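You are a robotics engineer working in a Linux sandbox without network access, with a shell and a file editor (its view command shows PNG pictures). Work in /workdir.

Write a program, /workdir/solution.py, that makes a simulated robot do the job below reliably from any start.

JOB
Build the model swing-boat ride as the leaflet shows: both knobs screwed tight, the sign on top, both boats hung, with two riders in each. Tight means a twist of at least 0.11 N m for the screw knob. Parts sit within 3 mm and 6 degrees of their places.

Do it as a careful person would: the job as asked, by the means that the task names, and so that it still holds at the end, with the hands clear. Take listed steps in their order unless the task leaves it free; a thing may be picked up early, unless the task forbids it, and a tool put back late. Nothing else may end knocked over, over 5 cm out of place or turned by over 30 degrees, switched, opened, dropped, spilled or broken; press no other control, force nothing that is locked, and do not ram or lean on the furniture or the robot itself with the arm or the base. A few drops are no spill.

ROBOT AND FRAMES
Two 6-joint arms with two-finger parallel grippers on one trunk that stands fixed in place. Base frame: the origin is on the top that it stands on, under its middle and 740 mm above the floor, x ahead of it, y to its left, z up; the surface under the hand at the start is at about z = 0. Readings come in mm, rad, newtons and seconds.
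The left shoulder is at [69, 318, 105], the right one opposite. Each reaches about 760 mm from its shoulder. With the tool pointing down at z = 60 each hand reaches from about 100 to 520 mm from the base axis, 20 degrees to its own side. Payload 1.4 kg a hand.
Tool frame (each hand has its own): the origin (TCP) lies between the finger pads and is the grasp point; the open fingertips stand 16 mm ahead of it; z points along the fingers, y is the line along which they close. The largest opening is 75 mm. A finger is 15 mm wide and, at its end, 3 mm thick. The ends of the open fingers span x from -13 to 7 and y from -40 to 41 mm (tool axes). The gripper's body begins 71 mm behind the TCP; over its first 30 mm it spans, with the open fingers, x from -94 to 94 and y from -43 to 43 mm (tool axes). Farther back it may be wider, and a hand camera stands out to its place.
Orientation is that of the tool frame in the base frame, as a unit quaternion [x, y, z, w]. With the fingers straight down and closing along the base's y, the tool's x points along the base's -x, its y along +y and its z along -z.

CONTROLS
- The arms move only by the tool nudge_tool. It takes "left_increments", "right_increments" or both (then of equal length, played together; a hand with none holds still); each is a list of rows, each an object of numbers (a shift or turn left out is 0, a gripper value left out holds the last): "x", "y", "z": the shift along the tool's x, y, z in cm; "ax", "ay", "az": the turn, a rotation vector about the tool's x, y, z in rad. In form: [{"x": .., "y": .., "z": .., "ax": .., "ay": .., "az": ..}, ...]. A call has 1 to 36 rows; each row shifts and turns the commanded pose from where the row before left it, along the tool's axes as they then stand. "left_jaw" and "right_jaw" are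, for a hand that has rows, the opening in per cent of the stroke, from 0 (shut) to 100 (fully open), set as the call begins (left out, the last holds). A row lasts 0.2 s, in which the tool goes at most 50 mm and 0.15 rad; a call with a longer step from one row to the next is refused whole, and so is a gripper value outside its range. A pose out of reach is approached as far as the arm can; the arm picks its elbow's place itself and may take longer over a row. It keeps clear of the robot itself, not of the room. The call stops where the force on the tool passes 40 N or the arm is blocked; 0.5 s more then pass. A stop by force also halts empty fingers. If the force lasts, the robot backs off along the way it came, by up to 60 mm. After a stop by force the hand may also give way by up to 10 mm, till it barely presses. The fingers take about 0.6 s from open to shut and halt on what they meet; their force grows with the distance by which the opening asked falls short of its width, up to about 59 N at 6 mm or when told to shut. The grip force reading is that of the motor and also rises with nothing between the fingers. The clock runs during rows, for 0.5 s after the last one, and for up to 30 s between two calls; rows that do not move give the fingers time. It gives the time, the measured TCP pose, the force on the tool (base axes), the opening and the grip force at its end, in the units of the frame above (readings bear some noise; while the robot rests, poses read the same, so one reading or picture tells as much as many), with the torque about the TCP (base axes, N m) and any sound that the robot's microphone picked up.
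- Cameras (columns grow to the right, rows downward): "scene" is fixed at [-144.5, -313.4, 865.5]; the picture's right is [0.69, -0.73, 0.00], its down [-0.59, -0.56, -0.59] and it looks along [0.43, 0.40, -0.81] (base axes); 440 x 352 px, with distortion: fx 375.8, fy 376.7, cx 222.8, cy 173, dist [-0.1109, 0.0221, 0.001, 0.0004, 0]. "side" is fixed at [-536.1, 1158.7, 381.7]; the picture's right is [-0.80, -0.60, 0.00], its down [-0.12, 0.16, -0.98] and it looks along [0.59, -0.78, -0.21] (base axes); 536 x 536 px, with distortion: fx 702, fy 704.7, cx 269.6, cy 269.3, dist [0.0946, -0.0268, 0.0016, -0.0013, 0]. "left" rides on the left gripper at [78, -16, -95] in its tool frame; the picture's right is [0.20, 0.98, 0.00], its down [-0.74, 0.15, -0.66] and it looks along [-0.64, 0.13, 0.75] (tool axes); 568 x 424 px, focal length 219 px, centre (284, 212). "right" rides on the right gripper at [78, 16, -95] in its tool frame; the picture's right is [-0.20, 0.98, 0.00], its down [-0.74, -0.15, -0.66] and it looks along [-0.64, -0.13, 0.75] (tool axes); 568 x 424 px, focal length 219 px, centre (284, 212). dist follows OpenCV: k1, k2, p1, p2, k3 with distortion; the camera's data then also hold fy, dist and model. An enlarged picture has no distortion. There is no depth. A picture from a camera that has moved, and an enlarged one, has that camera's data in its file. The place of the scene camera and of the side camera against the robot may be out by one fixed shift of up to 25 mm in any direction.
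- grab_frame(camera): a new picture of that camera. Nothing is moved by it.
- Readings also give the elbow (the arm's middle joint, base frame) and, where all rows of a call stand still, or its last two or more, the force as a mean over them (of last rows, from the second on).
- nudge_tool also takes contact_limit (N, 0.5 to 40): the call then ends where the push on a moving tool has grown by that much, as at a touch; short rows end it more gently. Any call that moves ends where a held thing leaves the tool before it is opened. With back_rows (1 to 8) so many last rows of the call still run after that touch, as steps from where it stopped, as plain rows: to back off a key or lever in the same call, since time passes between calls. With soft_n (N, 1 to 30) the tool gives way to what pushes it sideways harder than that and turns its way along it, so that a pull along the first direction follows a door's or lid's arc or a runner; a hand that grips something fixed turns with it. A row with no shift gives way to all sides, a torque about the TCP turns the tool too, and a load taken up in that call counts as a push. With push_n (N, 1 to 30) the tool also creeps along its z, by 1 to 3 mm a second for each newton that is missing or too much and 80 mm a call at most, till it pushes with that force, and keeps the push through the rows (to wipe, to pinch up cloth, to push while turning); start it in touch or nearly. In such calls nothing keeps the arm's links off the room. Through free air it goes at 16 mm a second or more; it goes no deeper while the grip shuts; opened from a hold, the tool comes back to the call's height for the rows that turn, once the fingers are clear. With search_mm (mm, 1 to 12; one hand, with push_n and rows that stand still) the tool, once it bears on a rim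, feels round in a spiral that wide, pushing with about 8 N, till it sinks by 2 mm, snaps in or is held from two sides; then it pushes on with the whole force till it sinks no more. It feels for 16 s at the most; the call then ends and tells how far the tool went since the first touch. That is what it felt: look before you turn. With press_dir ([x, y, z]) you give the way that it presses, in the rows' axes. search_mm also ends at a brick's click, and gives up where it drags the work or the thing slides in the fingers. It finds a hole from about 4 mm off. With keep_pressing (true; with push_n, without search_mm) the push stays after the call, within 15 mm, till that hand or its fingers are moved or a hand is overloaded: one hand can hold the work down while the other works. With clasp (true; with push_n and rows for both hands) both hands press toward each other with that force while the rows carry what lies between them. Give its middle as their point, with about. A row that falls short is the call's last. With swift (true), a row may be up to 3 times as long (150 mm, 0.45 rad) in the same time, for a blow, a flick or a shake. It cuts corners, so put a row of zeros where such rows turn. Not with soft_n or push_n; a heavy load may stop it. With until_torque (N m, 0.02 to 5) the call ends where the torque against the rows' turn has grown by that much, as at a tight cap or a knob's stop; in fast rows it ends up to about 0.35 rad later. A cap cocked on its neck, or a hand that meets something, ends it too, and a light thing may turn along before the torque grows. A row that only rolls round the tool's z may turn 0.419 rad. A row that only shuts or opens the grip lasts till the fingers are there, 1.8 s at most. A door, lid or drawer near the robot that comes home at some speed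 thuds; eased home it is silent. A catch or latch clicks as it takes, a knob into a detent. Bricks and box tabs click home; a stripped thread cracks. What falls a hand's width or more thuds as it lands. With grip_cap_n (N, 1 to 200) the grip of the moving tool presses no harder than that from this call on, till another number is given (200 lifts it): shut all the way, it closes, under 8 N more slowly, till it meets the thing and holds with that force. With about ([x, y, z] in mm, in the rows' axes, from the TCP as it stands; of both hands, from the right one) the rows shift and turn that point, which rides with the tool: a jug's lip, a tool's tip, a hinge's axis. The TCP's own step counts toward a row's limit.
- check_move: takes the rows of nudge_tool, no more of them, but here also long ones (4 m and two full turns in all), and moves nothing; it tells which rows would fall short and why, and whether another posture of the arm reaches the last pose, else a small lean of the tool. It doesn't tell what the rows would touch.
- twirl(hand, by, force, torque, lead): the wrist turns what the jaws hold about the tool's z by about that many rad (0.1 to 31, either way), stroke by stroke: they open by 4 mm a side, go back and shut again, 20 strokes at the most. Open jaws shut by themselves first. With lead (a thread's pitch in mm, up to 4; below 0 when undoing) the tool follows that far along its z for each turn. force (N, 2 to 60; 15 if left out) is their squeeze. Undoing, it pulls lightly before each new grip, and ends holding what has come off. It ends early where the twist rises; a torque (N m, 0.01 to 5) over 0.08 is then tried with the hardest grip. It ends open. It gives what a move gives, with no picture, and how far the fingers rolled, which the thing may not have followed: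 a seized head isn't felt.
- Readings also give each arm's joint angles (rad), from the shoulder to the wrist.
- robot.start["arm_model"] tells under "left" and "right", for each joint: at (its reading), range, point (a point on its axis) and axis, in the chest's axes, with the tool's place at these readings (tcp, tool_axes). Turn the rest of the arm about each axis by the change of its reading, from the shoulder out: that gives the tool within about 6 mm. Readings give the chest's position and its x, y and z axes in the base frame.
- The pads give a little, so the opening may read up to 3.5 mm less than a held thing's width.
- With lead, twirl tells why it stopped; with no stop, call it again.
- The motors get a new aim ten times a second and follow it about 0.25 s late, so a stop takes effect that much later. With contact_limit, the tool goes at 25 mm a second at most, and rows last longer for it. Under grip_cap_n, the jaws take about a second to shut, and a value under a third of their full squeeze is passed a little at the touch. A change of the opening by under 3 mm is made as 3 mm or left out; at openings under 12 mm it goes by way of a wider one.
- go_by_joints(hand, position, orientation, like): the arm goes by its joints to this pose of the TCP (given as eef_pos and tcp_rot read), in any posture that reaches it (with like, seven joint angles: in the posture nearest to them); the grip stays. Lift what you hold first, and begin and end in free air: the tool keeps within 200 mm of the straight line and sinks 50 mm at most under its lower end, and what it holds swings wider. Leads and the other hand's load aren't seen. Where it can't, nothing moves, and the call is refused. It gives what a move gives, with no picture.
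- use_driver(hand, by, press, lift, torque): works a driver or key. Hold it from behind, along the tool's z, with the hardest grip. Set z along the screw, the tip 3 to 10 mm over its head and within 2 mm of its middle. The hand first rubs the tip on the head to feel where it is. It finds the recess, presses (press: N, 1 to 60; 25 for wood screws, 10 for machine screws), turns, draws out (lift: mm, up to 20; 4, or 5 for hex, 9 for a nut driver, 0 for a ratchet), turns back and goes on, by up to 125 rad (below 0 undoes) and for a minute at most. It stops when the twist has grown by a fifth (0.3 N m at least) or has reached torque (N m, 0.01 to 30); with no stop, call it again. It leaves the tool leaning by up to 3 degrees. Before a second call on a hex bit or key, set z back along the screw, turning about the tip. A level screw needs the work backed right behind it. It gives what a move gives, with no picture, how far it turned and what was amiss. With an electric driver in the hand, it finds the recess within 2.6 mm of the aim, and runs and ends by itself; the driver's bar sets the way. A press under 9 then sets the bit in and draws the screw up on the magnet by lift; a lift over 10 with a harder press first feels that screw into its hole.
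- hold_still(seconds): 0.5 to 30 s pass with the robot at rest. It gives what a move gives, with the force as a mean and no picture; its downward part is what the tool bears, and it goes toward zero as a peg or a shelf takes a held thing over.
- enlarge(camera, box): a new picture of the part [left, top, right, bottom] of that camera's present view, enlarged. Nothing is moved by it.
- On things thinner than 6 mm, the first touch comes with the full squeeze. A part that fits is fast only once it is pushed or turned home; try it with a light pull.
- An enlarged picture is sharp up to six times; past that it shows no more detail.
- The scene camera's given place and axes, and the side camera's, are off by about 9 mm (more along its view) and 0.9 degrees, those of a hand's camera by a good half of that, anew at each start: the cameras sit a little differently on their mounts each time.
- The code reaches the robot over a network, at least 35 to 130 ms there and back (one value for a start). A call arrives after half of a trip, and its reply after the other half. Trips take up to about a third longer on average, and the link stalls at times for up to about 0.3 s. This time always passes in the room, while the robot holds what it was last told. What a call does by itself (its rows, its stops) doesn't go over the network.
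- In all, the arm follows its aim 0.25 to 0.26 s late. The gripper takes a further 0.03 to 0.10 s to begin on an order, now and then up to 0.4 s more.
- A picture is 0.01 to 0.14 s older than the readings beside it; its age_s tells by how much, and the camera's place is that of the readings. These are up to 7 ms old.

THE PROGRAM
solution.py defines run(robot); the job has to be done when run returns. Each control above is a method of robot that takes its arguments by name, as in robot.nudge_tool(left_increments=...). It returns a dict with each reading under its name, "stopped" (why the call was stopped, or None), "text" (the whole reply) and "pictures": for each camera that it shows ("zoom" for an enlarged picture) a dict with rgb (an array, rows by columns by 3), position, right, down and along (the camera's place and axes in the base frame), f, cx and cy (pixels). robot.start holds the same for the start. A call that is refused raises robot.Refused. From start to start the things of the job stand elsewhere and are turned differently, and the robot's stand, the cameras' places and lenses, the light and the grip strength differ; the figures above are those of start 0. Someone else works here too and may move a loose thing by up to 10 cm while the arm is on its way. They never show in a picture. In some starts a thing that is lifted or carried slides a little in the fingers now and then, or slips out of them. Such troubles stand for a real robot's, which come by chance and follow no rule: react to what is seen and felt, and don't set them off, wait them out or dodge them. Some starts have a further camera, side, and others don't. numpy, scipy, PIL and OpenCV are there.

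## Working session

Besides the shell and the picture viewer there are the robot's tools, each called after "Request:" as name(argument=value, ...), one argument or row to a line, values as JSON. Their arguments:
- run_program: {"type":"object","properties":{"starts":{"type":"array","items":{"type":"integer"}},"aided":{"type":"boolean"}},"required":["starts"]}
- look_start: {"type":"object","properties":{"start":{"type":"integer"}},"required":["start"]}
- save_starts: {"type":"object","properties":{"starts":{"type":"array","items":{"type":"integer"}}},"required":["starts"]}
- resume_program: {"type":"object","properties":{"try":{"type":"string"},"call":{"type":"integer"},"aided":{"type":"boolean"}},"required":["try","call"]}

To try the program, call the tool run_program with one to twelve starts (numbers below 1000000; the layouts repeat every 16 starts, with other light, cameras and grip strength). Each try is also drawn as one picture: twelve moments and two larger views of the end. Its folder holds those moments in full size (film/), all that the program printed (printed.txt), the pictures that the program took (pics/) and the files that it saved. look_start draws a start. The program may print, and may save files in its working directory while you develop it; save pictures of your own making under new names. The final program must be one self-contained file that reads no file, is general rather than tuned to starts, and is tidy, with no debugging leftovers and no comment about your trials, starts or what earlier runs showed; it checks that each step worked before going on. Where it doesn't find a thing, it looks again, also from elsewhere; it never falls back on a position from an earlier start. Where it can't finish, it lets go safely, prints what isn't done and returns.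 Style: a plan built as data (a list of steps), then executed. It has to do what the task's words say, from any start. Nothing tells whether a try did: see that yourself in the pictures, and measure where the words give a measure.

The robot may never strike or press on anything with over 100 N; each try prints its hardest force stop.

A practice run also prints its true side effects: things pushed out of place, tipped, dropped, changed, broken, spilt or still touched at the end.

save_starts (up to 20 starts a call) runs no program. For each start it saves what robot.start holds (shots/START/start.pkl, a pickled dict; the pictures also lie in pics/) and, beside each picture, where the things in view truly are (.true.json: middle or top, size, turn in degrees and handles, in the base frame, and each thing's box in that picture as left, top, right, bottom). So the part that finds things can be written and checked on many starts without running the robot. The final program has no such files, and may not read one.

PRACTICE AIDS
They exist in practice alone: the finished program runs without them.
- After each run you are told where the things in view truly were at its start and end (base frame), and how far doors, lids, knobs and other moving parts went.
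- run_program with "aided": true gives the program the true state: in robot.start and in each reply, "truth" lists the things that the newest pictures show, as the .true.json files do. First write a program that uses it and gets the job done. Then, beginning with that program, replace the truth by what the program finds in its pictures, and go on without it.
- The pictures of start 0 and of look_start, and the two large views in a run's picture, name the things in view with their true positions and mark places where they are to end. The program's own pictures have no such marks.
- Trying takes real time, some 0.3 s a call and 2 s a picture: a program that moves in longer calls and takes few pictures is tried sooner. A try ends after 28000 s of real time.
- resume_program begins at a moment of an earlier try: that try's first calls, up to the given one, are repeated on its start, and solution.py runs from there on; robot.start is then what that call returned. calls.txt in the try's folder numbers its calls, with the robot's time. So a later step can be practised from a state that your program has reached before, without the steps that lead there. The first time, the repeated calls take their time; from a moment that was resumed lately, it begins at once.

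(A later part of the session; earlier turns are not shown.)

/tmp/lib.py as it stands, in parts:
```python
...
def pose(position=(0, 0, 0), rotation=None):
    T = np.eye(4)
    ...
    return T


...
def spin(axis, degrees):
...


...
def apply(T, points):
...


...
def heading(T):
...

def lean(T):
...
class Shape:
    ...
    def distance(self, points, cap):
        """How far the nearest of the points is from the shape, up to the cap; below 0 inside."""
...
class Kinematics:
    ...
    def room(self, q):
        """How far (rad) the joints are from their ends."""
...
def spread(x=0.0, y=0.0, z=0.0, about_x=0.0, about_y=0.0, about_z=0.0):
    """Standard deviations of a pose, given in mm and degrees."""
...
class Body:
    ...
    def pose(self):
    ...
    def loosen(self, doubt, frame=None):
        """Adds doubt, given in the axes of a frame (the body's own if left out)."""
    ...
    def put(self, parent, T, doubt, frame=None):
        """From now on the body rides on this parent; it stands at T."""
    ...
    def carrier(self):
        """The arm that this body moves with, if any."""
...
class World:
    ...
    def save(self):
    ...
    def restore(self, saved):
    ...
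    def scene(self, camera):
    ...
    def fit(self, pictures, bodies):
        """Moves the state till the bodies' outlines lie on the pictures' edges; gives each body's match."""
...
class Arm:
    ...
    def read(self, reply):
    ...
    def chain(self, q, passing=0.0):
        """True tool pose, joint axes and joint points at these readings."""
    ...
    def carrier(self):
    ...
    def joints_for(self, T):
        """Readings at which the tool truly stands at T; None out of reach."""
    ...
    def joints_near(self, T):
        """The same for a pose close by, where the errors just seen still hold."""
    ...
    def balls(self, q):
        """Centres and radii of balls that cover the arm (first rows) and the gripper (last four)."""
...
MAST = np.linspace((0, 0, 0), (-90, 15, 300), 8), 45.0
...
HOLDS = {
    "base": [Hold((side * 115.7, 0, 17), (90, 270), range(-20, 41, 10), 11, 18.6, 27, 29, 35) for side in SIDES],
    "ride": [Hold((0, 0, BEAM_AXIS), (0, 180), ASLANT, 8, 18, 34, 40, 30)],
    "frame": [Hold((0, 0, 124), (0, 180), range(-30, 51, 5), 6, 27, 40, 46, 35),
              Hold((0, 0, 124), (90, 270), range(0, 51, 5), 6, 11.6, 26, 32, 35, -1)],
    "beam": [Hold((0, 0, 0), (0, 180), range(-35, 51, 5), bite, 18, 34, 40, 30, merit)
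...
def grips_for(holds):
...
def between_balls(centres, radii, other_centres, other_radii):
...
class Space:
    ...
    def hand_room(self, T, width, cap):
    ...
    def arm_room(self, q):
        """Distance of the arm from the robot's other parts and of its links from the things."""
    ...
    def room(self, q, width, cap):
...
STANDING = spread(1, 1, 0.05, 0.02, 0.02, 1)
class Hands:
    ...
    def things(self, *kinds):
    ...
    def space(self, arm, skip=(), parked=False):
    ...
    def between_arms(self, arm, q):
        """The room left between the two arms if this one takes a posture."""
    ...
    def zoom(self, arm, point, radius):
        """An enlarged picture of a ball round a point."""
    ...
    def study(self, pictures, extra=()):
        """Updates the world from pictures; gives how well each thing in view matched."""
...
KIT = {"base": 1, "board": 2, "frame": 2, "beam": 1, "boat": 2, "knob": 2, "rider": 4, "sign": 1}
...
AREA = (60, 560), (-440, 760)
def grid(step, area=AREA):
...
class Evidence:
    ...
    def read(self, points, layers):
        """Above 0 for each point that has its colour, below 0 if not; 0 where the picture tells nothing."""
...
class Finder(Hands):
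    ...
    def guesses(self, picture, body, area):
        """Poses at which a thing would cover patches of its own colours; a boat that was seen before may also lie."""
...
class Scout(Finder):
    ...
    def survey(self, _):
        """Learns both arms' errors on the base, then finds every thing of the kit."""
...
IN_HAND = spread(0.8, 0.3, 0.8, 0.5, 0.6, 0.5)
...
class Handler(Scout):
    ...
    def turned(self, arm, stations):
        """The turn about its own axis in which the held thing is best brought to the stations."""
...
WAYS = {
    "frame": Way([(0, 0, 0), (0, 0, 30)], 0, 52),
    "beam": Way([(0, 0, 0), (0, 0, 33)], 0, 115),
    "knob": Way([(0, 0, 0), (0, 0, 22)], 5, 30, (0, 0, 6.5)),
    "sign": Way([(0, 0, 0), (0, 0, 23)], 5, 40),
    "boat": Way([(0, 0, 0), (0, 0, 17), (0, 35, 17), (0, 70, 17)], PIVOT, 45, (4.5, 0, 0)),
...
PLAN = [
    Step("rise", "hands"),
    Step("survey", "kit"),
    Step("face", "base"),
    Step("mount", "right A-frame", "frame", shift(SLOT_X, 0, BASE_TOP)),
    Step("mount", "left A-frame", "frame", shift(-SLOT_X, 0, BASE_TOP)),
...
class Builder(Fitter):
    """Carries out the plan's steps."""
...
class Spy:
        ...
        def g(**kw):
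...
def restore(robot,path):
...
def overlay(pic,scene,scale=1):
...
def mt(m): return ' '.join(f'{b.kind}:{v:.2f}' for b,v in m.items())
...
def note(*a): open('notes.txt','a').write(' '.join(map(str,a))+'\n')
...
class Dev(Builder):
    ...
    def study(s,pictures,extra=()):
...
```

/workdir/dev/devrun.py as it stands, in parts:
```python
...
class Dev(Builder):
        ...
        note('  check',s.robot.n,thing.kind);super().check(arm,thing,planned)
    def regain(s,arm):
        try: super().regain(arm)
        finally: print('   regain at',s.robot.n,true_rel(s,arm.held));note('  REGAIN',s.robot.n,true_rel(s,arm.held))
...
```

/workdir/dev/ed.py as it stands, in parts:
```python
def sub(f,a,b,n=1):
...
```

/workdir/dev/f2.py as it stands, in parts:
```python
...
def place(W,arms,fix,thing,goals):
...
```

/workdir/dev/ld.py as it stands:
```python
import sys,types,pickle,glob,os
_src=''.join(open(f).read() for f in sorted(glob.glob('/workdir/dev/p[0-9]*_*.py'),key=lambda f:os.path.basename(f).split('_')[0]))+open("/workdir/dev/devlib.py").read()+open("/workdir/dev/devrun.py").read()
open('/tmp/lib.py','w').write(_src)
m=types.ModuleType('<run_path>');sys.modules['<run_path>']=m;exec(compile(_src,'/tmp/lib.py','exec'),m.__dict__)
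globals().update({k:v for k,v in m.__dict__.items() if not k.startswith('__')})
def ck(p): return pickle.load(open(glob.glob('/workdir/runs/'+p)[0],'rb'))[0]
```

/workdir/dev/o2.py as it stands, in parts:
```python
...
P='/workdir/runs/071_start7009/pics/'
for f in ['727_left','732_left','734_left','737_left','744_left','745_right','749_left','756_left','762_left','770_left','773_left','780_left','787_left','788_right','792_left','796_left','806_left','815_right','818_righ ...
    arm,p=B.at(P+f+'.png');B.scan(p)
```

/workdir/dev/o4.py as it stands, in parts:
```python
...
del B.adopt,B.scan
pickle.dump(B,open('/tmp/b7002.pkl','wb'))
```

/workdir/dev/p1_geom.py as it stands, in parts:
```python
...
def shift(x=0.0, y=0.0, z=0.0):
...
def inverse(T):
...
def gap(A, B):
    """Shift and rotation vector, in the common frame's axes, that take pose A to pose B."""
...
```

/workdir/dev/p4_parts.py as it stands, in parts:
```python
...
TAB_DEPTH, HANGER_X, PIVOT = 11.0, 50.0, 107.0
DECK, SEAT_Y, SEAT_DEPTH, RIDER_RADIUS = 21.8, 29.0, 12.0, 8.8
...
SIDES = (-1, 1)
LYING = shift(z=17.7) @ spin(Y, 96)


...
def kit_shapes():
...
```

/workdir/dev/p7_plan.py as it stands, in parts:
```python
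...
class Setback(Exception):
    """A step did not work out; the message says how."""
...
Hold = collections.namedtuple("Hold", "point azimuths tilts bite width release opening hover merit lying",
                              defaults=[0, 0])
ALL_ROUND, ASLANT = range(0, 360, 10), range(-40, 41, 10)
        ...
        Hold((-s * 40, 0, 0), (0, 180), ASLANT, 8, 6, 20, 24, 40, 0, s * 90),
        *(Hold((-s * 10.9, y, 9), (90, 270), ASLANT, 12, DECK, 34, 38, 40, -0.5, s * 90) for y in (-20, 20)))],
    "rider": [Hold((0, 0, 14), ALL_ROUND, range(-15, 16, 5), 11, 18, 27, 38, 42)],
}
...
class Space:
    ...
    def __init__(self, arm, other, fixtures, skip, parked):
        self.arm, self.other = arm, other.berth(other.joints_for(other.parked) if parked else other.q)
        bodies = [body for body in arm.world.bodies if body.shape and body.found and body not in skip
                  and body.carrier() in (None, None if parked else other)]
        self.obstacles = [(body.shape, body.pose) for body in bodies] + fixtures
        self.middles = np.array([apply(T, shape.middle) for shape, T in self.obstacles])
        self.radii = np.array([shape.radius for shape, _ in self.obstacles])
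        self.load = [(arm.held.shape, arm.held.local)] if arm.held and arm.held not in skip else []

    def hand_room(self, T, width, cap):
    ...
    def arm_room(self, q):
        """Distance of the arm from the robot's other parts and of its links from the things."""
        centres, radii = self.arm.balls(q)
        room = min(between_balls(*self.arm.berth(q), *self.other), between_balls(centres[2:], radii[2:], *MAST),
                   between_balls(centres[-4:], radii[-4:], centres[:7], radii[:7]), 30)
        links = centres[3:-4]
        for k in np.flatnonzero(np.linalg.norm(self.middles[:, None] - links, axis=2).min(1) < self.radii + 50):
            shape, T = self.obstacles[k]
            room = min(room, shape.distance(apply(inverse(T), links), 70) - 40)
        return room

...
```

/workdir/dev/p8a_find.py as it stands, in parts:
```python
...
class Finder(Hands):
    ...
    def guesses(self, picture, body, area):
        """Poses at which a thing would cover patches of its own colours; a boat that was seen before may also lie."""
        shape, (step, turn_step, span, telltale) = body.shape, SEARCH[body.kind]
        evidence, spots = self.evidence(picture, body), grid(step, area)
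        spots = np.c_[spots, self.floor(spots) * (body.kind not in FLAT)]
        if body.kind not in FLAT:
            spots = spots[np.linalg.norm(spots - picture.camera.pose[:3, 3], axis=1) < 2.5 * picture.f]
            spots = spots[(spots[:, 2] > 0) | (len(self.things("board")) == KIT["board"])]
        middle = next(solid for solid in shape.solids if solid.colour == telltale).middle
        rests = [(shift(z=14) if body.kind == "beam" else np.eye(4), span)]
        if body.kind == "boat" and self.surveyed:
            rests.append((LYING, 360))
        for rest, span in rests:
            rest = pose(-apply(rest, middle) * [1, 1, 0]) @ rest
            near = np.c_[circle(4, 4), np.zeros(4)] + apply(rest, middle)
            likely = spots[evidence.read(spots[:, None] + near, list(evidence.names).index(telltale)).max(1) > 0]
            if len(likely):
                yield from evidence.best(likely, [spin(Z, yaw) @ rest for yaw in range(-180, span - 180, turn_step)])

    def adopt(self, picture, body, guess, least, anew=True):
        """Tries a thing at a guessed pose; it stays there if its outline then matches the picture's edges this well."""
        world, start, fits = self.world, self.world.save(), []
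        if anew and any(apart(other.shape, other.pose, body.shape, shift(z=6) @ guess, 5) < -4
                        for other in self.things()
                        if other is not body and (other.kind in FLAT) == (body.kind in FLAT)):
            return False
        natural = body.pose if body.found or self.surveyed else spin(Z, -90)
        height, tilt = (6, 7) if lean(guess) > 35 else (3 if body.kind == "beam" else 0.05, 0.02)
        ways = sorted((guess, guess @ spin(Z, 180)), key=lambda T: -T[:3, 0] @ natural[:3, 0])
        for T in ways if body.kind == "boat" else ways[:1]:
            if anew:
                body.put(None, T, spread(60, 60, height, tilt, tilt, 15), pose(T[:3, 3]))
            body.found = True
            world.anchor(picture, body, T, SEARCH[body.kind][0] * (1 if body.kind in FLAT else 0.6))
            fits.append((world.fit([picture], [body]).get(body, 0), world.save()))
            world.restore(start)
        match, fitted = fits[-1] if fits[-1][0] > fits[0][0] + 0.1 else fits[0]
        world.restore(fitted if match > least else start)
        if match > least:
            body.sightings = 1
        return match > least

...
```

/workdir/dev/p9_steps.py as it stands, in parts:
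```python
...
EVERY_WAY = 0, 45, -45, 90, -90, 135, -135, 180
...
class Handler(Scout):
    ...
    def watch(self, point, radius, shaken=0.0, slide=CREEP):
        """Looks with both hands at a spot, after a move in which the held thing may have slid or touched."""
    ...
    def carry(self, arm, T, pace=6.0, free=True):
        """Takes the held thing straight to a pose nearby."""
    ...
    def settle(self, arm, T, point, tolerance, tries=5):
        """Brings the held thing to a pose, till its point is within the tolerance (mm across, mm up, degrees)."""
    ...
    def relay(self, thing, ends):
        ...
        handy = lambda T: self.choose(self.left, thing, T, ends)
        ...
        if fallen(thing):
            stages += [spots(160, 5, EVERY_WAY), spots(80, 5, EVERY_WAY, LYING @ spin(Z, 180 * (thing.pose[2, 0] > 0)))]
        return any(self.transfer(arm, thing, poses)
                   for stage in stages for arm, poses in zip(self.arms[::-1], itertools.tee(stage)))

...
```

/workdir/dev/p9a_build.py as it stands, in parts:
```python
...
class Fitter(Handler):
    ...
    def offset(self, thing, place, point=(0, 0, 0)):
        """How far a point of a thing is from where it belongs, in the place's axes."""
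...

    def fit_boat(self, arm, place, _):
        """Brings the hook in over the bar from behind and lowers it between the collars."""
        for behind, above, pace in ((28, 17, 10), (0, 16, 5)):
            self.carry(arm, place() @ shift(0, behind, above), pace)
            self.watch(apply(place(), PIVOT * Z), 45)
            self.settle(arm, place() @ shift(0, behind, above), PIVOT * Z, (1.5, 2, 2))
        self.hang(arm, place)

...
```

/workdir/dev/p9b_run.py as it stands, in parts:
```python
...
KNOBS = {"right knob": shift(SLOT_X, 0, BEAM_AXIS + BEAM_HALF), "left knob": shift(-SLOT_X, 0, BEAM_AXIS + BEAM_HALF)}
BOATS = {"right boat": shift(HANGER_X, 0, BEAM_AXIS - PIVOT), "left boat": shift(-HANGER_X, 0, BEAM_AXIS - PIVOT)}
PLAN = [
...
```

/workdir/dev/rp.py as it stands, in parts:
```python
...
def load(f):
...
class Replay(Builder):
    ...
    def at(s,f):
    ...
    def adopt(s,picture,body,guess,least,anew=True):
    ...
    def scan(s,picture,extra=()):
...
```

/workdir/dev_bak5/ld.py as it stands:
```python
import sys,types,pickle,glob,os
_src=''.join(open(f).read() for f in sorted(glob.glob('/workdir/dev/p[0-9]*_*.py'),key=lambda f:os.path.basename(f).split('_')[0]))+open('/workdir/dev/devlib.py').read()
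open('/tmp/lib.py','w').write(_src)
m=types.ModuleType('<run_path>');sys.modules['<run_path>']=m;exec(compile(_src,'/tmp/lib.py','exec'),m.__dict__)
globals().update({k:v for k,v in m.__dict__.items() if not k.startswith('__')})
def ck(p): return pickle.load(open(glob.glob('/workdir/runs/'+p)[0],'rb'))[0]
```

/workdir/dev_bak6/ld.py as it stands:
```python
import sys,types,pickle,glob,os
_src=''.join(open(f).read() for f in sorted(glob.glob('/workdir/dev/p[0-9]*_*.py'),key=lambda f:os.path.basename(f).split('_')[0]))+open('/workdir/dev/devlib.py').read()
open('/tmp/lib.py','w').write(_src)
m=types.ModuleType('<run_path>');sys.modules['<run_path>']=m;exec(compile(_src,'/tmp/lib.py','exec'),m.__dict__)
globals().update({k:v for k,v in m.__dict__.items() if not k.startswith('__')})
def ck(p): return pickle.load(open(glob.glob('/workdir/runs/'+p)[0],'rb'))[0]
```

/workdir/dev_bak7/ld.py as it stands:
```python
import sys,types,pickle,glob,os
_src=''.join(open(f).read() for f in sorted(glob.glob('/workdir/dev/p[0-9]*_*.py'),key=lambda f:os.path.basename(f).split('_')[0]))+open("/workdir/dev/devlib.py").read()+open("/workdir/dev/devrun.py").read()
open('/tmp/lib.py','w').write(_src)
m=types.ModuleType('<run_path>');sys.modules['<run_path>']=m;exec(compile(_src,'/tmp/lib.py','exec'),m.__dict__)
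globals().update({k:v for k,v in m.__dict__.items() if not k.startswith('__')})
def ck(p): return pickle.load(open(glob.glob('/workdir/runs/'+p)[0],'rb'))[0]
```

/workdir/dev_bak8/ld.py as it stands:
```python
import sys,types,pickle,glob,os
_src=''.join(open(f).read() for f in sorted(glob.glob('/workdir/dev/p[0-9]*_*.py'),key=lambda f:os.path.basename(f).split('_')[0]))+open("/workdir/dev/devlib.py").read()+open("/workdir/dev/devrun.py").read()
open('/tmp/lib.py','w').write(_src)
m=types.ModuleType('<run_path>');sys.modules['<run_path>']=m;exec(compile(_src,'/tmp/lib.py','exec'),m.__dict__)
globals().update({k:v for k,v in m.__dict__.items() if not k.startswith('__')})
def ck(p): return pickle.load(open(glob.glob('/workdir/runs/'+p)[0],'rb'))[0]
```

View /tmp/m.png

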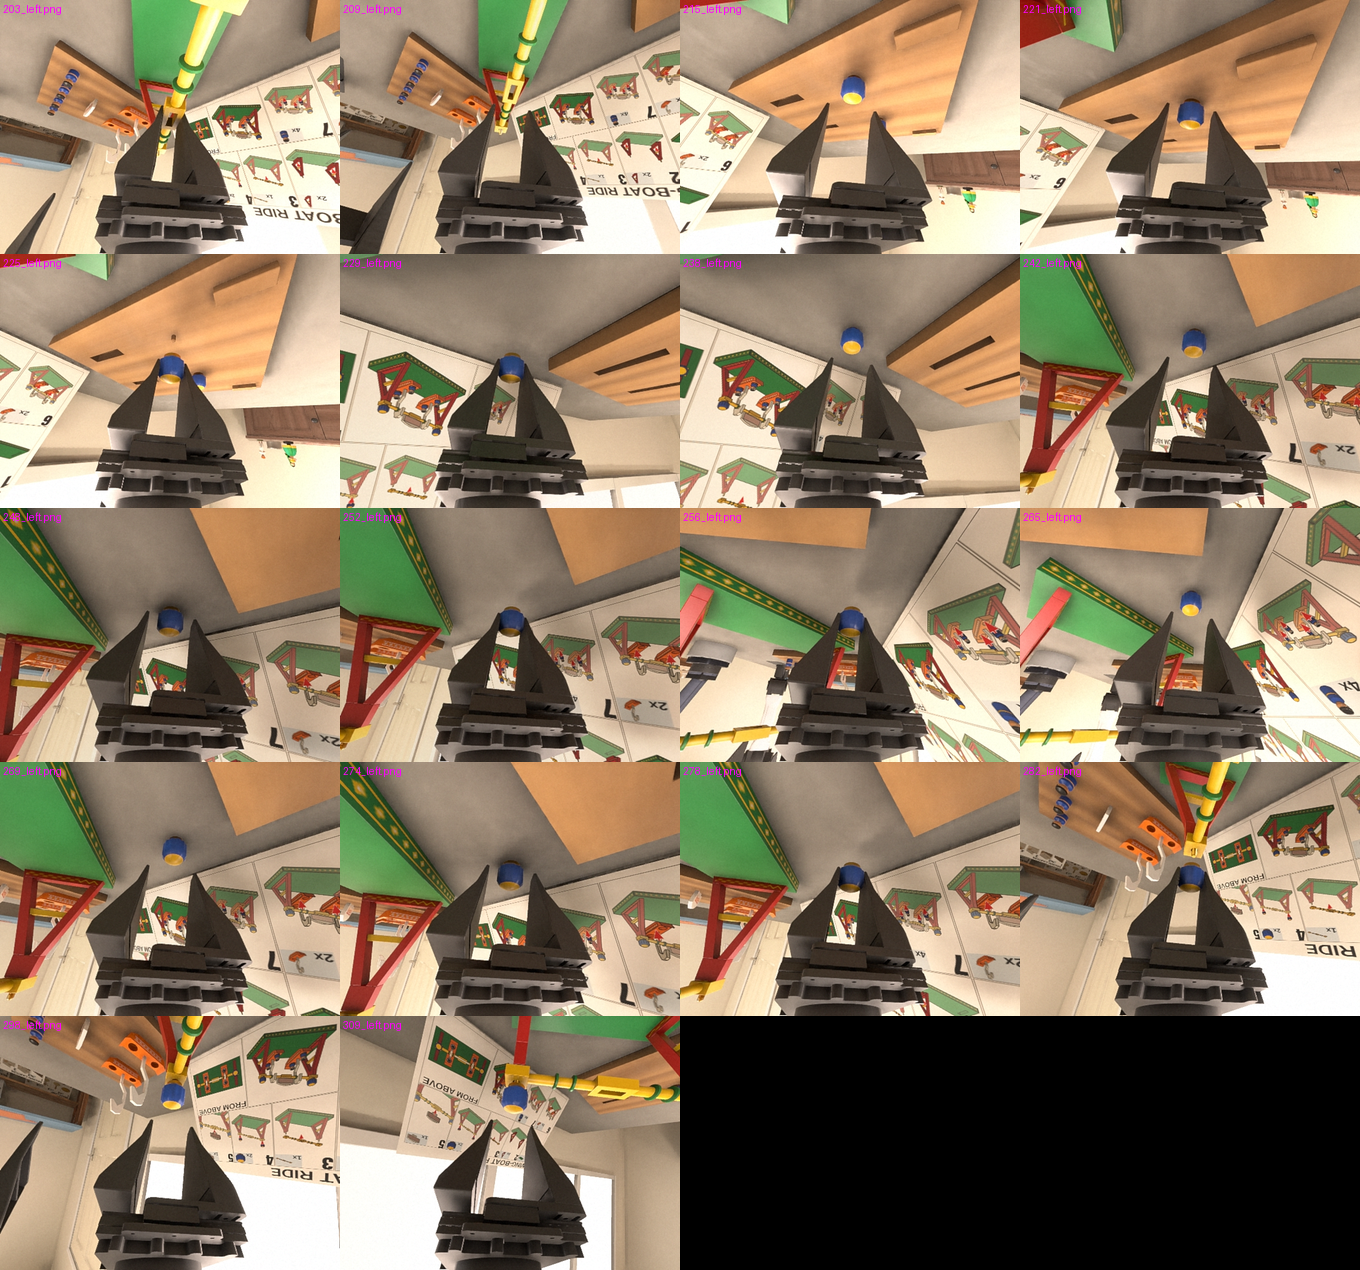

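```bash
cd /workdir/dev; ls ../runs/071_start7011/pics | grep -E "^0.*(left|right).png" | tr '\n' ' '; cat > o5.py <<'E'
from rp import *
import sys
B=Replay('071',7011);B.files=sorted(B.files,key=lambda f:int(f.split('/')[-1].split('_')[0]));n=8;B.files=B.files[:n]+B.files[n-1:n]*14
B.adopt=lambda *a,**k: Builder.adopt(B,*a,**k);B.scan=lambda *a: Builder.scan(B,*a)
B.survey(None)
for t in B.things(): print(t.kind,t.pose[:3,3].round(),round(heading(t.pose)))
P='/workdir/runs/071_start7011/pics/'
for f in sorted(glob.glob(P+'0[4-9]?_left.png'))+[P+'101_left.png']:
    arm,p=B.at(f);B.base.loosen(STANDING*8);m=B.scan(p);print(f[-12:],B.base.pose[:2,3].round(),round(heading(B.base.pose)),B.base.found,m.get(B.base))
del B.adopt,B.scan
pickle.dump(B,open('/tmp/b7011.pkl','wb'))
E
python3 o5.py
```

```text
000_left.png 000_right.png 007_left.png 011_left.png 015_left.png 019_right.png 023_right.png 027_left.png 031_left.png 035_right.png 039_left.png 043_right.png 047_left.png 051_left.png 058_left.png 063_left.png 071_left.png 074_left.png 079_left.png 084_left.png 089_left.png 096_left.png 097_right.png base [323. 204.  -0.] -86
board [354. -85.  -0.] -85
board [294. 481.   0.] -90
frame [369. 411.  20.] -90
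frame [369. 511.  20.] -90
beam [183. 480.  35.] -90
boat [ 427. -109.   20.] -85
boat [418.  -9.  20.] -85
knob [254. 510.  20.] -176
rider [ 256. -119.   20.] -175
rider [251. -63.  20.] -179
rider [246.  -8.  20.] -176
rider [ 261. -174.   20.] -180
sign [319. -88.  20.] -85
047_left.png [324. 204.] -86 True None
051_left.png [326. 203.] -86 True 0.990909090909091
058_left.png [327. 203.] -86 True 0.9363636363636364
063_left.png [327. 203.] -86 True 0.8636363636363636
071_left.png [315. 193.] -79 True 0.1318181818181818
074_left.png [314. 199.] -49 True 0.08181818181818182
079_left.png [314. 199.] -49 True None
084_left.png [314. 199.] -49 True None
089_left.png [314. 199.] -49 True None
096_left.png [313. 200.] -49 True 0.8947368421052632
101_left.png [314. 199.] -49 True 0.8793103448275862
```

```bash
cd /workdir/dev; cat > o6.py <<'E'
from rp import *
B=pickle.load(open('/tmp/b7011.pkl','rb'));P='/workdir/runs/071_start7011/pics/'
d=spread(.3,.3,.15,.2,.2,.3)
for t,st in zip(B.things('frame')+B.things('beam'),PLAN[3:6]): t.put(B.base,B.base.pose@st.place,d)
for f in ('191_left','192_right','209_left'):
    arm,p=B.at(P+f+'.png');B.base.loosen(STANDING);print(mt(B.study([p])))
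print([ (t.kind,t.pose[:3,3].round()) for t in B.things('knob')])
L=B.left;arm,p=B.at(P+'225_left.png');L.width=25
k=B.things('knob')[0]
best=min(grips_for(HOLDS['knob']),key=lambda g:np.linalg.norm(gap(shift(z=32)@k.pose@g.pose,L.pose)[3:]));print(best.azimuth,best.tilt)
k.put(L,L.pose@inverse(best.pose),IN_HAND);L.held,L.grip=k,best
st=PLAN[6];S=[B.base.pose@st.place@shift(*o) for o in WAYS['knob'].stations]
tu=B.turned(L,S);poses=[T@tu@inverse(k.local) for T in S];print(heading(tu))
sp=B.space(L)
for T in poses:
    q=L.joints_for(T);qn=L.joints_near(T);print(np.degrees(q).round(),np.degrees(qn).round(),'room',sp.room(q,25,25),'arm',sp.arm_room(q),'between',B.between_arms(L,q),B.between_arms(L,qn),'hand',sp.hand_room(L.chain(q)[0],25,25))
print(B.right.pose[:3,3],np.degrees(B.right.q).round())
E
python3 o6.py; cat p1_geom.py | sed -n 75,170p
```

```text
base:0.76 board:0.92 board:1.00 frame:0.37 beam:0.00 boat:0.81 boat:0.83 rider:0.86 rider:0.95 rider:0.90 rider:0.97 sign:0.74
base:0.77 board:0.99 board:0.90 frame:0.81 beam:0.05 boat:0.55 knob:0.00 knob:0.50
base:0.96 board:0.90 board:1.00 frame:0.33 beam:0.00 boat:0.82 boat:0.50 rider:0.97 rider:0.86 rider:0.88 rider:0.94 sign:0.62
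[('knob', array([261., 511.,  20.])), ('knob', array([260., 411.,  20.]))]
230 25
140.0
[33. 12. 76. 69. 88. -7.] [33. 12. 76. 69. 88. -7.] room -0.5738777094871352 arm -0.5738777094871352 between 27.46149008740727 28.369810552644537 hand -2.6200628870704294
[33. 14. 69. 74. 88. -7.] [33. 14. 69. 74. 88. -7.] room -2.8983110818353595 arm -2.8983110818353595 between 22.708356196193506 23.51935478016418 hand 13.407071381067936
[250.74  25.32 241.66] [ 65.   2.  77.  69.  94. -28.]
        self.corners, self.triangles = points[hull.vertices], points[hull.simplices]
        self.normals = hull.equations[:, :3]
        self.middle = (self.corners.min(0) + self.corners.max(0)) / 2
        self.radius = np.linalg.norm(self.corners - self.middle, axis=1).max()
        face = face.ravel()
        self.edges = [(points[a], points[b], self.planes[face[i], :3], self.planes[face[j], :3])
                      for i, corners in enumerate(hull.simplices)
                      for k, j in enumerate(hull.neighbors[i]) if i < j and face[i] != face[j]
                      for a, b in [np.delete(corners, k)]]

    def depth(self, points):
        """How far outside (above 0) or inside (below 0) the points lie."""
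        return (points @ self.planes[:, :3].T + self.planes[:, 3]).max(1)

    def hit(self, origin, rays):
        """Distance along each unit ray to the piece, inf where it misses."""
        found = np.full(len(rays), np.inf)
        to_middle = self.middle - origin
        near = np.flatnonzero(to_middle @ to_middle - np.maximum(rays @ to_middle, 0) ** 2 < self.radius ** 2)
        if len(near):
            slope = rays[near] @ self.planes[:, :3].T
            reach = -(self.planes[:, :3] @ origin + self.planes[:, 3]) / np.where(abs(slope) < 1e-9, 1e-9, slope)
            enter = np.where(slope < -1e-9, reach, 0).max(1)
            leave = np.where(slope < -1e-9, np.inf, reach).min(1)
            found[near] = np.where(enter < leave, enter, np.inf)
        return found


def box(x, y, z, colour):
    return Solid([(a, b, c) for a in x for b in y for c in z], colour)


def slab(outline, axis, half, colour):
    """An outline (across, up), thickened along the x (0) or y (1) axis."""
    return Solid([(s, a, up) if axis == 0 else (a, s, up) for a, up in outline for s in (-half, half)], colour)


def circle(radius, count=24):
    angle = (np.arange(count) + 0.5) * 2 * np.pi / count
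    return radius * (1 + (np.pi / count) ** 2 / 3) * np.c_[np.cos(angle), np.sin(angle)]


def lathe(profile, colour, axis=2, count=24):
    """A turned piece from (radius, height) pairs, round the z (2) or x (0) axis."""
    return Solid([(a, b, h) if axis == 2 else (h, a, b) for r, h in profile for a, b in circle(r, count)], colour)


def oblong(half_x, half_y):
    return np.array([(-half_x, -half_y), (half_x, -half_y), (half_x, half_y), (-half_x, half_y)], float)


class Shape:
    """A thing's solids and the rims of its holes, with points spread along all their edges."""

    def __init__(self, solids, rims=(), spacing=1.5):
        self.solids = solids
        rows = []
        for index, solid in enumerate(solids):
            rows += [(a, b, m, n, index, False) for a, b, m, n in solid.edges]
        for index, outline, height in rims:
            loop = np.c_[outline, np.full(len(outline), height)]
            rows += [(a, b, Z, unit(np.cross(Z, b - a)), index, True) for a, b in zip(loop, np.roll(loop, -1, 0))]
        counts = [max(1, round(np.linalg.norm(row[1] - row[0]) / spacing)) for row in rows]
        start, end, first, second, owner, rim = (np.repeat(np.array(column), counts, axis=0) for column in zip(*rows))
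        points = start + (end - start) * np.concatenate([(np.arange(n) + 0.5) / n for n in counts])[:, None]
        free = np.all([solid.depth(points) > -0.2 for solid in solids], axis=0)
        self.points, self.tangents = points[free], unit(end - start)[free]
        self.first, self.second, self.owner, self.rim = first[free], second[free], owner[free], rim[free]
        self.corners = np.vstack([solid.corners for solid in solids])
        self.low, self.high = self.corners.min(0), self.corners.max(0)
        self.middle = (self.low + self.high) / 2
        self.radius = np.linalg.norm(self.corners - self.middle, axis=1).max()
        self.planes = np.vstack([solid.planes for solid in solids])
        self.firsts = np.cumsum([0] + [len(solid.planes) for solid in solids[:-1]])
        probes = np.vstack([self.corners, self.points])
        self.probes = probes[np.unique(probes // 2.5, axis=0, return_index=True)[1]]

    def distance(self, points, cap):
        """How far the nearest of the points is from the shape, up to the cap; below 0 inside."""
        near = points[np.all((points > self.low - cap) & (points < self.high + cap), axis=1)]
        if not len(near):
            return cap
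        return min(cap, np.maximum.reduceat(near @ self.planes[:, :3].T + self.planes[:, 3], self.firsts, axis=1).min())


def apart(first, A, second, B, cap):
    """Distance between two shapes at the poses A and B, up to the cap."""
    T = inverse(A) @ B
    cap = first.distance(apply(T, second.probes), cap)
    return second.distance(apply(inverse(T), first.probes), cap) if cap > 0 else cap
```

```bash
cd /workdir/dev; cat > /tmp/e.py <<'E'
s=open('o6.py').read()
s=s.replace("for t,st in zip(B.things('frame')+B.things('beam'),PLAN[3:6]): t.put(B.base,B.base.pose@st.place,d)","for t,st in zip([b for b in B.world.bodies if b.kind in('frame','beam')],PLAN[3:6]): t.put(B.base,B.base.pose@st.place,d);t.found=True")
s+='''
for q in [L.joints_for(T) for T in poses]:
    c,r=L.balls(q);print('mast',between_balls(c[2:],r[2:],*MAST),'self',between_balls(c[-4:],r[-4:],c[:7],r[:7]))
    for b in B.world.bodies:
        if b.shape and b.found and b.carrier() is not L:
            v=b.shape.distance(apply(inverse(b.pose),c[3:-4]),70)-40
            if v<20: print('  ',b.kind,v)
'''
open('o6.py','w').write(s)
E
python3 /tmp/e.py; python3 o6.py
```

```text
base:0.83 board:0.98 board:1.00 frame:0.53 beam:0.18 boat:0.81 boat:0.83 rider:0.89 rider:0.95 rider:0.90 rider:0.97 sign:0.74
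base:0.82 board:1.00 board:0.99 frame:0.85 frame:0.83 beam:0.00 boat:0.56
base:0.99 board:0.94 board:1.00 frame:0.54 beam:0.38 boat:0.82 boat:0.47 rider:0.97 rider:0.86 rider:0.88 rider:0.94 sign:0.62
[('knob', array([261., 511.,  20.])), ('knob', array([260., 411.,  20.]))]
230 25
130.0
[ 32.  13.  75.  70.  83. -17.] [ 32.  13.  75.  70.  83. -17.] room -2.5990986868378174 arm 3.952165793406664 between 28.513339392639466 29.418539308819646 hand -2.5990986868378174
[ 32.  15.  68.  76.  83. -17.] [ 32.  15.  68.  76.  83. -17.] room 0.6531009626331041 arm 0.6531009626331041 between 23.783139970953698 24.59463777072 hand 13.471812949906607
[250.81  25.4  241.51] [ 65.   2.  77.  69.  94. -28.]
mast 222.66380593507535 self 126.05282269056468
   finger 3.952165793406664
   palm 4.952165793407232
mast 222.67543944841088 self 120.27885758860157
   finger 0.6531009626331041
   palm 13.98300258210213
```

```bash
cd /workdir; cp -r dev dev_bak9; cd dev; grep -n "LYING" p*.py; cat > /tmp/e.py <<'E'
from ed import *
sub('p4_parts.py',"LYING = shift(z=17.7) @ spin(Y, 96)\n",
"# How a boat rests after a fall: on a flank, or on a bow and its hook's head.\nTOPPLED = shift(z=17.7) @ spin(Y, 96), shift(z=58.6) @ spin(X, 111)\n")
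sub('p8a_find.py',"            rests.append((LYING, 360))\n","            rests += [(rest, 360) for rest in TOPPLED]\n")
sub('p8a_find.py',"""        for T in ways if body.kind == "boat" else ways[:1]:""","""        for T in ways if lean(guess) > 35 else ways[:1]:""")
sub('p9_steps.py',"""            stages += [spots(160, 5, EVERY_WAY), spots(80, 5, EVERY_WAY, LYING @ spin(Z, 180 * (thing.pose[2, 0] > 0)))]
""","""            rests = [rest @ spin(Z, turned) for rest in TOPPLED for turned in (0, 180)]
            rest = max(rests, key=lambda T: T[2, :3] @ thing.pose[2, :3])
            stages += [spots(160, 5, EVERY_WAY), spots(80, 5, EVERY_WAY, rest)]
""")
sub('p7_plan.py',"""        *(Hold((-s * 10.9, y, 9), (90, 270), ASLANT, 12, DECK, 34, 38, 40, -0.5, s * 90) for y in (-20, 20)))],
""","""        *(Hold((-s * 10.9, y, 9), (90, 270), ASLANT, 12, DECK, 34, 38, 40, -0.5, s * 90) for y in (-20, 20)),
        *(Hold((0, y, z), (90, 270), range(s * 60, s * 141, s * 10), 10, 7.6, 18, 24, 40, 1)
          for y, z in ((15.1, 92), (-11, 114))))],
""")
sub('p7_plan.py',"""        self.radii = np.array([shape.radius for shape, _ in self.obstacles])
""","""        self.radii = np.array([shape.radius for shape, _ in self.obstacles])
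        self.standing = np.array([not body.carrier() for body in bodies] + [True] * len(fixtures))
""")
sub('p7_plan.py',"""        for k in np.flatnonzero(np.linalg.norm(self.middles[:, None] - links, axis=2).min(1) < self.radii + 50):
""","""        near = np.linalg.norm(self.middles[:, None] - links, axis=2).min(1) < self.radii + 50
        for k in np.flatnonzero(near & self.standing):
""")
sub('p9a_build.py','''    def fit_boat(self, arm, place, _):
        """Brings the hook in over the bar from behind and lowers it between the collars."""
        for behind, above, pace in ((28, 17, 10), (0, 16, 5)):
            self.carry(arm, place() @ shift(0, behind, above), pace)
            self.watch(apply(place(), PIVOT * Z), 45)
            self.settle(''','''    def check_hook(self, arm):
        """Makes sure that the held boat is the way round that it is taken to be; if not, it counts as turned."""
        boat, world, matches = arm.held, self.world, []
        pictures, start = [self.zoom(each, apply(boat.pose, 80 * Z), 55) for each in self.arms], world.save()
        for turned in (0, 180):
            world.restore(start)
            boat.put(arm, boat.pose @ spin(Z, turned), IN_HAND, arm.pose)
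            matches.append(world.fit(pictures, [boat]).get(boat, 0))
        if matches[1] > matches[0] + 0.15:
            raise Setback("the hook opens away from the bar")
        world.restore(start)

    def fit_boat(self, arm, place, _):
        """Brings the hook in over the bar from behind and lowers it between the collars."""
        self.check_hook(arm)
        for behind, above, pace in ((28, 17, 10), (0, 16, 5)):
            self.carry(arm, place() @ shift(0, behind, above), pace)
            self.watch(apply(place(), PIVOT * Z), 45)
            if np.linalg.norm(self.offset(arm.held, place, PIVOT * Z) - (0, behind, above)) > 12:
                self.carry(arm, place() @ shift(0, 70, 17), 10)
                raise Setback("the hook is held up on its way over the bar")
            self.settle(''')
sub('devrun.py',"    def regain(s,arm):","""    def check_hook(s,arm):
        w=s.world;fit=w.fit;log=[]
        def spy(p,b): m=fit(p,b);log.append(round(float(m.get(b[0],0)),2));return m
        w.fit=spy
        try: super().check_hook(arm)
        finally: del w.fit;note('  HOOK',s.robot.n,log)
    def regain(s,arm):""")
E
PYTHONPATH=. python3 /tmp/e.py; python3 o6.py | tail -12; python3 - <<'E'
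from ld import *
S=kit_shapes()['boat']
for R in TOPPLED:
    for t in (0,180):
        c=apply(R@spin(Z,t),S.corners);print(np.sort(c[:,2])[:8].round(1))
E
```

```text
p4_parts.py:12:LYING = shift(z=17.7) @ spin(Y, 96)
p8a_find.py:139:            rests.append((LYING, 360))
p9_steps.py:250:            stages += [spots(160, 5, EVERY_WAY), spots(80, 5, EVERY_WAY, LYING @ spin(Z, 180 * (thing.pose[2, 0] > 0)))]
[('knob', array([261., 511.,  20.])), ('knob', array([260., 411.,  20.]))]
230 25
130.0
[ 32.  13.  75.  70.  83. -17.] [ 32.  13.  75.  70.  83. -17.] room -2.5990986868378174 arm 28.513339392639466 between 28.513339392639466 29.418539308819646 hand -2.5990986868378174
[ 32.  15.  68.  76.  83. -17.] [ 32.  15.  68.  76.  83. -17.] room 13.471812949906607 arm 23.783139970953698 between 23.783139970953698 24.59463777072 hand 13.471812949906607
[250.81  25.4  241.51] [ 65.   2.  77.  69.  94. -28.]
mast 222.66380593507535 self 126.05282269056468
   finger 3.952165793406664
   palm 4.952165793407232
mast 222.67543944841088 self 120.27885758860157
   finger 0.6531009626331041
   palm 13.98300258210213
[-0.2 -0.2  0.   0.   0.2  0.2  0.7  0.7]
[-0.2 -0.2  0.   0.   0.2  0.2  0.7  0.7]
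[0.  0.  0.2 0.2 4.8 4.8 4.9 4.9]
[0.  0.  0.2 0.2 4.5 4.5 4.5 4.5]
```

```bash
cd /workdir/dev; grep -n "nudge\|grab" ../runs/071_start7002/calls.txt | sed -n '/^70[0-9]/,/^74[0-9]/p' | tr '\n' ';' | cut -c1-1200; echo; cat > o7.py <<'E'
from rp import *
import time
B=pickle.load(open('/tmp/b7002.pkl','rb'));P='/workdir/runs/071_start7002/pics/'
d=spread(.3,.3,.15,.2,.2,.3);by=lambda k:[b for b in B.world.bodies if b.kind==k]
pool={k:by(k) for k in KIT};pool['boat'].sort(key=lambda b:-b.pose[1,3])
for st in PLAN:
    if st.action=='mount' and st.kind!='rider' and st.name!='left boat':
        t=pool[st.kind].pop(0);t.put(B.base,B.base.pose@st.place,d);B.fitted[st.name]=t
boat=pool['boat'][0];boat.found=False
B.left.width=15.5
arm,p=B.at(P+'768_left.png');g=next(B.guesses(p,B.base,AREA));print(g[:2,3],heading(g));print(B.adopt(p,B.base,g,0.5))
for f in ('768_left','771_right','774_right','778_left','787_left','796_right'):
    t0=time.time();arm,p=B.at(P+f+'.png');print(mt(B.scan(p)),time.time()-t0);print('   ',boat.found,apply(boat.pose,boat.shape.middle).round(),round(lean(boat.pose)),boat.pose[2,:3].round(2));B.ims.append(overlay(p,B.world.scene(p.camera.pose)))
lp.grid(B.ims[-6:],3,0.85,['']*6)
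pickle.dump(B,open('/tmp/c7002.pkl','wb'))
E
python3 o7.py
```

```text
700:700 1237.4 s grab_frame;702:702 1238.5 s nudge_tool;704:704 1239.4 s nudge_tool;705:705 1240.4 s nudge_tool;706:706 1242.8 s nudge_tool;708:708 1245.6 s nudge_tool;709:709 1246.6 s nudge_tool;710:710 1247.6 s nudge_tool;711:711 1250.9 s nudge_tool;712:712 1251.9 s nudge_tool;713:713 1252.0 s grab_frame;714:714 1257.3 s nudge_tool;715:715 1258.9 s nudge_tool;716:716 1259.0 s grab_frame;717:717 1261.5 s nudge_tool;718:718 1262.7 s nudge_tool;719:719 1262.8 s grab_frame;720:720 1265.7 s nudge_tool;721:721 1266.9 s nudge_tool;722:722 1267.0 s grab_frame;723:723 1274.8 s nudge_tool;724:724 1276.1 s nudge_tool;725:725 1276.1 s grab_frame;726:726 1279.5 s nudge_tool;727:727 1281.7 s nudge_tool;728:728 1281.8 s grab_frame;729:729 1288.1 s nudge_tool;730:730 1289.0 s nudge_tool;731:731 1289.1 s grab_frame;732:732 1296.8 s nudge_tool;733:733 1298.2 s nudge_tool;734:734 1298.2 s grab_frame;735:735 1302.8 s nudge_tool;736:736 1304.0 s nudge_tool;737:737 1304.1 s grab_frame;738:738 1308.9 s nudge_tool;739:739 1310.7 s nudge_tool;740:740 1310.8 s grab_frame;

[316. 272.] -50.0
True
768_left.png adopt [304. -56.  20.] 0 [(-149, 0, np.float64(0.05))] 0.58 False -89
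768_left.png adopt [279. -15.  79.] 111 [(-152, 111, np.float64(0.07)), (28, 111, np.float64(0.05))] 0.58 False -89
768_left.png [([348.0, 228.0], -52, np.float64(0.72))]
base:0.98 board:0.84 board:0.94 frame:0.70 frame:0.69 beam:0.84 boat:0.72 knob:0.83 knob:0.71 sign:0.84 1.2128877639770508
    False [398. -35.  88.] 0 [0. 0. 1.]
771_right.png adopt [301. -32.  79.] 111 [(-71, 111, np.float64(0.69)), (109, 111, np.float64(0.49))] 0.58 True -71
771_right.png [([303.0, -35.0], -71, -1), ([351.0, 231.0], -51, np.float64(0.75))]
base:0.98 board:0.98 board:0.91 frame:0.93 beam:0.60 boat:0.75 knob:0.82 rider:0.83 rider:0.76 rider:0.60 rider:0.74 0.9073402881622314
    True [243. -56.  54.] 111 [ 0.    0.93 -0.36]
774_right.png adopt [303. -36.  76.] 111 [(-71, 109, np.float64(0.81)), (109, 110, np.float64(0.57))] 0.83 False -71
774_right.png [([303.0, -36.0], -71, np.float64(0.73)), ([352.0, 229.0], -51, np.float64(0.74))]
base:0.79 board:0.98 board:0.98 frame:0.91 beam:0.68 boat:0.73 boat:0.74 knob:0.71 rider:0.82 rider:0.78 rider:0.74 rider:0.73 sign:0.46 0.1708531379699707
    True [243. -57.  52.] 111 [-0.    0.94 -0.35]
778_left.png adopt [300. -35.  73.] 109 [(-70, 109, np.float64(0.95)), (110, 109, np.float64(0.94))] 0.96 False -71
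778_left.png [([300.0, -35.0], -71, np.float64(0.86)), ([348.0, 228.0], -51, np.float64(0.65))]
base:0.86 board:0.98 board:0.88 frame:0.88 frame:0.76 beam:0.51 boat:0.86 boat:0.65 rider:0.82 rider:0.82 sign:0.64 0.15938043594360352
    True [240. -57.  51.] 109 [ 0.01  0.95 -0.32]
787_left.png adopt [301. -36.  73.] 109 [(-70, 109, np.float64(0.83)), (110, 109, np.float64(0.62))] 0.96 False -71
787_left.png [([301.0, -36.0], -71, np.float64(0.86)), ([348.0, 228.0], -51, np.float64(0.85))]
base:0.95 board:0.99 frame:0.82 beam:0.90 boat:0.86 boat:0.85 knob:0.94 rider:0.67 rider:0.75 rider:0.82 rider:0.80 0.1438133716583252
    True [240. -57.  51.] 109 [ 0.01  0.95 -0.32]
796_right.png adopt [301. -36.  73.] 109 [(-71, 109, np.float64(0.71)), (109, 109, np.float64(0.51))] 0.79 False -71
796_right.png [([301.0, -36.0], -71, np.float64(0.69)), ([349.0, 228.0], -51, np.float64(0.8))]
base:0.94 board:0.98 board:0.96 frame:0.95 beam:0.50 boat:0.69 boat:0.80 rider:0.80 rider:0.82 rider:0.73 rider:0.70 0.17753219604492188
    True [241. -57.  51.] 109 [ 0.01  0.95 -0.32]
```

View /tmp/m.png

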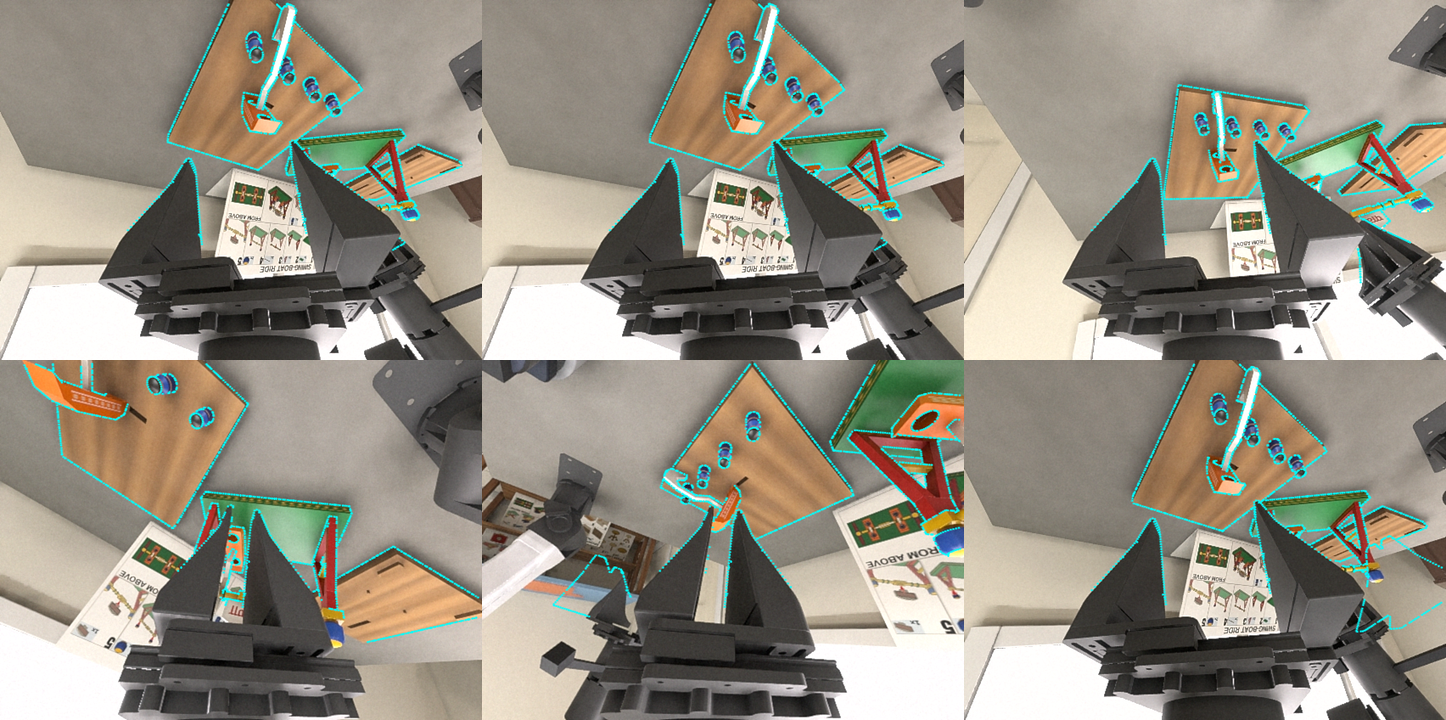

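```bash
cd /workdir/dev; cat dryall.sh; ls *.py | tr '\n' ' '; cat x31.py; sed -n 1,32p devlib.py; grep -l "LYING" *.py
```

```text
cd /workdir/dev
(OMP_NUM_THREADS=1 python3 dry.py 0 1 2 3 4 5 6 7 > /tmp/d1 2>&1 &  OMP_NUM_THREADS=1 python3 dry.py 8 9 10 11 12 13 14 15 >/tmp/d2 2>&1; wait); cat /tmp/d1 /tmp/d2 | sed 's/ | / /g' | awk '{s="";for(i=1;i<=NF;i++) if($i!~/^\*?o[0-9]/ && $i!~/^L(fra|bea|kno|sig|bas)/ && $i!~/^park/) s=s" "$i; print s}' | sed 's/\[[^]]*\]//g' | cut -c1-230
b1.py bundle.py c1.py c10.py c2.py c3.py c4.py c5.py c6.py c7.py c8.py c9.py d1.py d2.py d3.py devlib.py devrun.py dry.py e1.py e2.py e3.py e4.py e5.py ed.py f1.py f2.py g.py g1.py h1.py h10.py h11.py h12.py h13.py h14.py h15.py h16.py h17.py h18.py h19.py h2.py h20.py h21.py h3.py h4.py h5.py h6.py h7.py h8.py h9.py i1.py i2.py i3.py i4.py i5.py i6.py j1.py j2.py k1.py k2.py k3.py kin.py ld.py lp.py m1.py map.py meas.py meas2.py mont.py n1.py n2.py n3.py n4.py o1.py o2.py o3.py o4.py o5.py o6.py o7.py off.py p0_head.py p1_geom.py p2_vision.py p3_kin.py p4_parts.py p5_track.py p6_arm.py p7_plan.py p8_act.py p8a_find.py p8b_scout.py p9_steps.py p9a_build.py p9b_run.py rp.py shapes_dev.py t1.py t2.py t3.py x1.py x10.py x11.py x12.py x13.py x14.py x15.py x16.py x17.py x18.py x19.py x2.py x20.py x21.py x22.py x23.py x24.py x25.py x26.py x27.py x28.py x29.py x3.py x30.py x31.py x4.py x5.py x6.py x7.py x8.py x9.py xj.py xlib.py import glob
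def run(robot):
    B=restore(robot,glob.glob('/workdir/runs/068_start523/ck_618_10.pkl')[0])
    for a in B.arms: a.read(robot.start)
    B.execute(PLAN[10:11]);B.done=11
    print(B.robot.n,heading(B.base.pose),[truth(B,k) for k in('ride base','a-frame','cross beam','screw knob')])
    go(B)


# ================= dev
import pickle,sys,types,os,time
np.set_printoptions(precision=2,suppress=True,linewidth=200)
NAMES={'ride base':('base',0),'a-frame':('frame',20),'cross beam':('beam',34),'swing boat':('boat',20),'rider doll':('rider',20),'ride sign':('sign',20),'screw knob':('knob',20),'frame board':('board',0),'boat board':('board',0)}
class Spy:
    Refused=None;log=None
    def __init__(s,r,n=0): s.r=r;s.n=n;s.start=r.start;s.Refused=r.Refused;s.truth=r.start.get('truth');s.last=s.start0=r.start
    def __getattr__(s,k):
        f=getattr(s.r,k)
        def g(**kw):
            s.n+=1;r=f(**kw)
            if s.log is not None: s.log.append((k,kw,r))
            if r.get('truth'): s.truth=r['truth']
            if 'time' in r: s.last=r
            for key in r:
                if 'sound' in key or 'reach' in key or 'heard' in key: print('   #',s.n,key,r[key])
            if r.get('stopped'): print('   #',s.n,'STOPPED',r['stopped'])
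            return r
        return g
def _mod():
    m=sys.modules.get(__name__) or types.ModuleType(__name__)
    for k,v in list(globals().items()):
        if isinstance(v,type) and v.__module__==__name__: setattr(m,k,v)
    sys.modules[__name__]=m
def checkpoint(B,tag):
    _mod();r=B.robot;B.robot=None;last=getattr(B,'last',None);B.last=None;B.last_scene=None
    pickle.dump((B,r.n),open(f'ck_{r.n}_{tag}.pkl','wb'));B.robot=r;B.last=last
def restore(robot,path):
    _mod();B,n=pickle.load(open(path,'rb'));B.robot=Spy(robot,n);B.__class__=Dev
    return B
i2.py
i3.py
```

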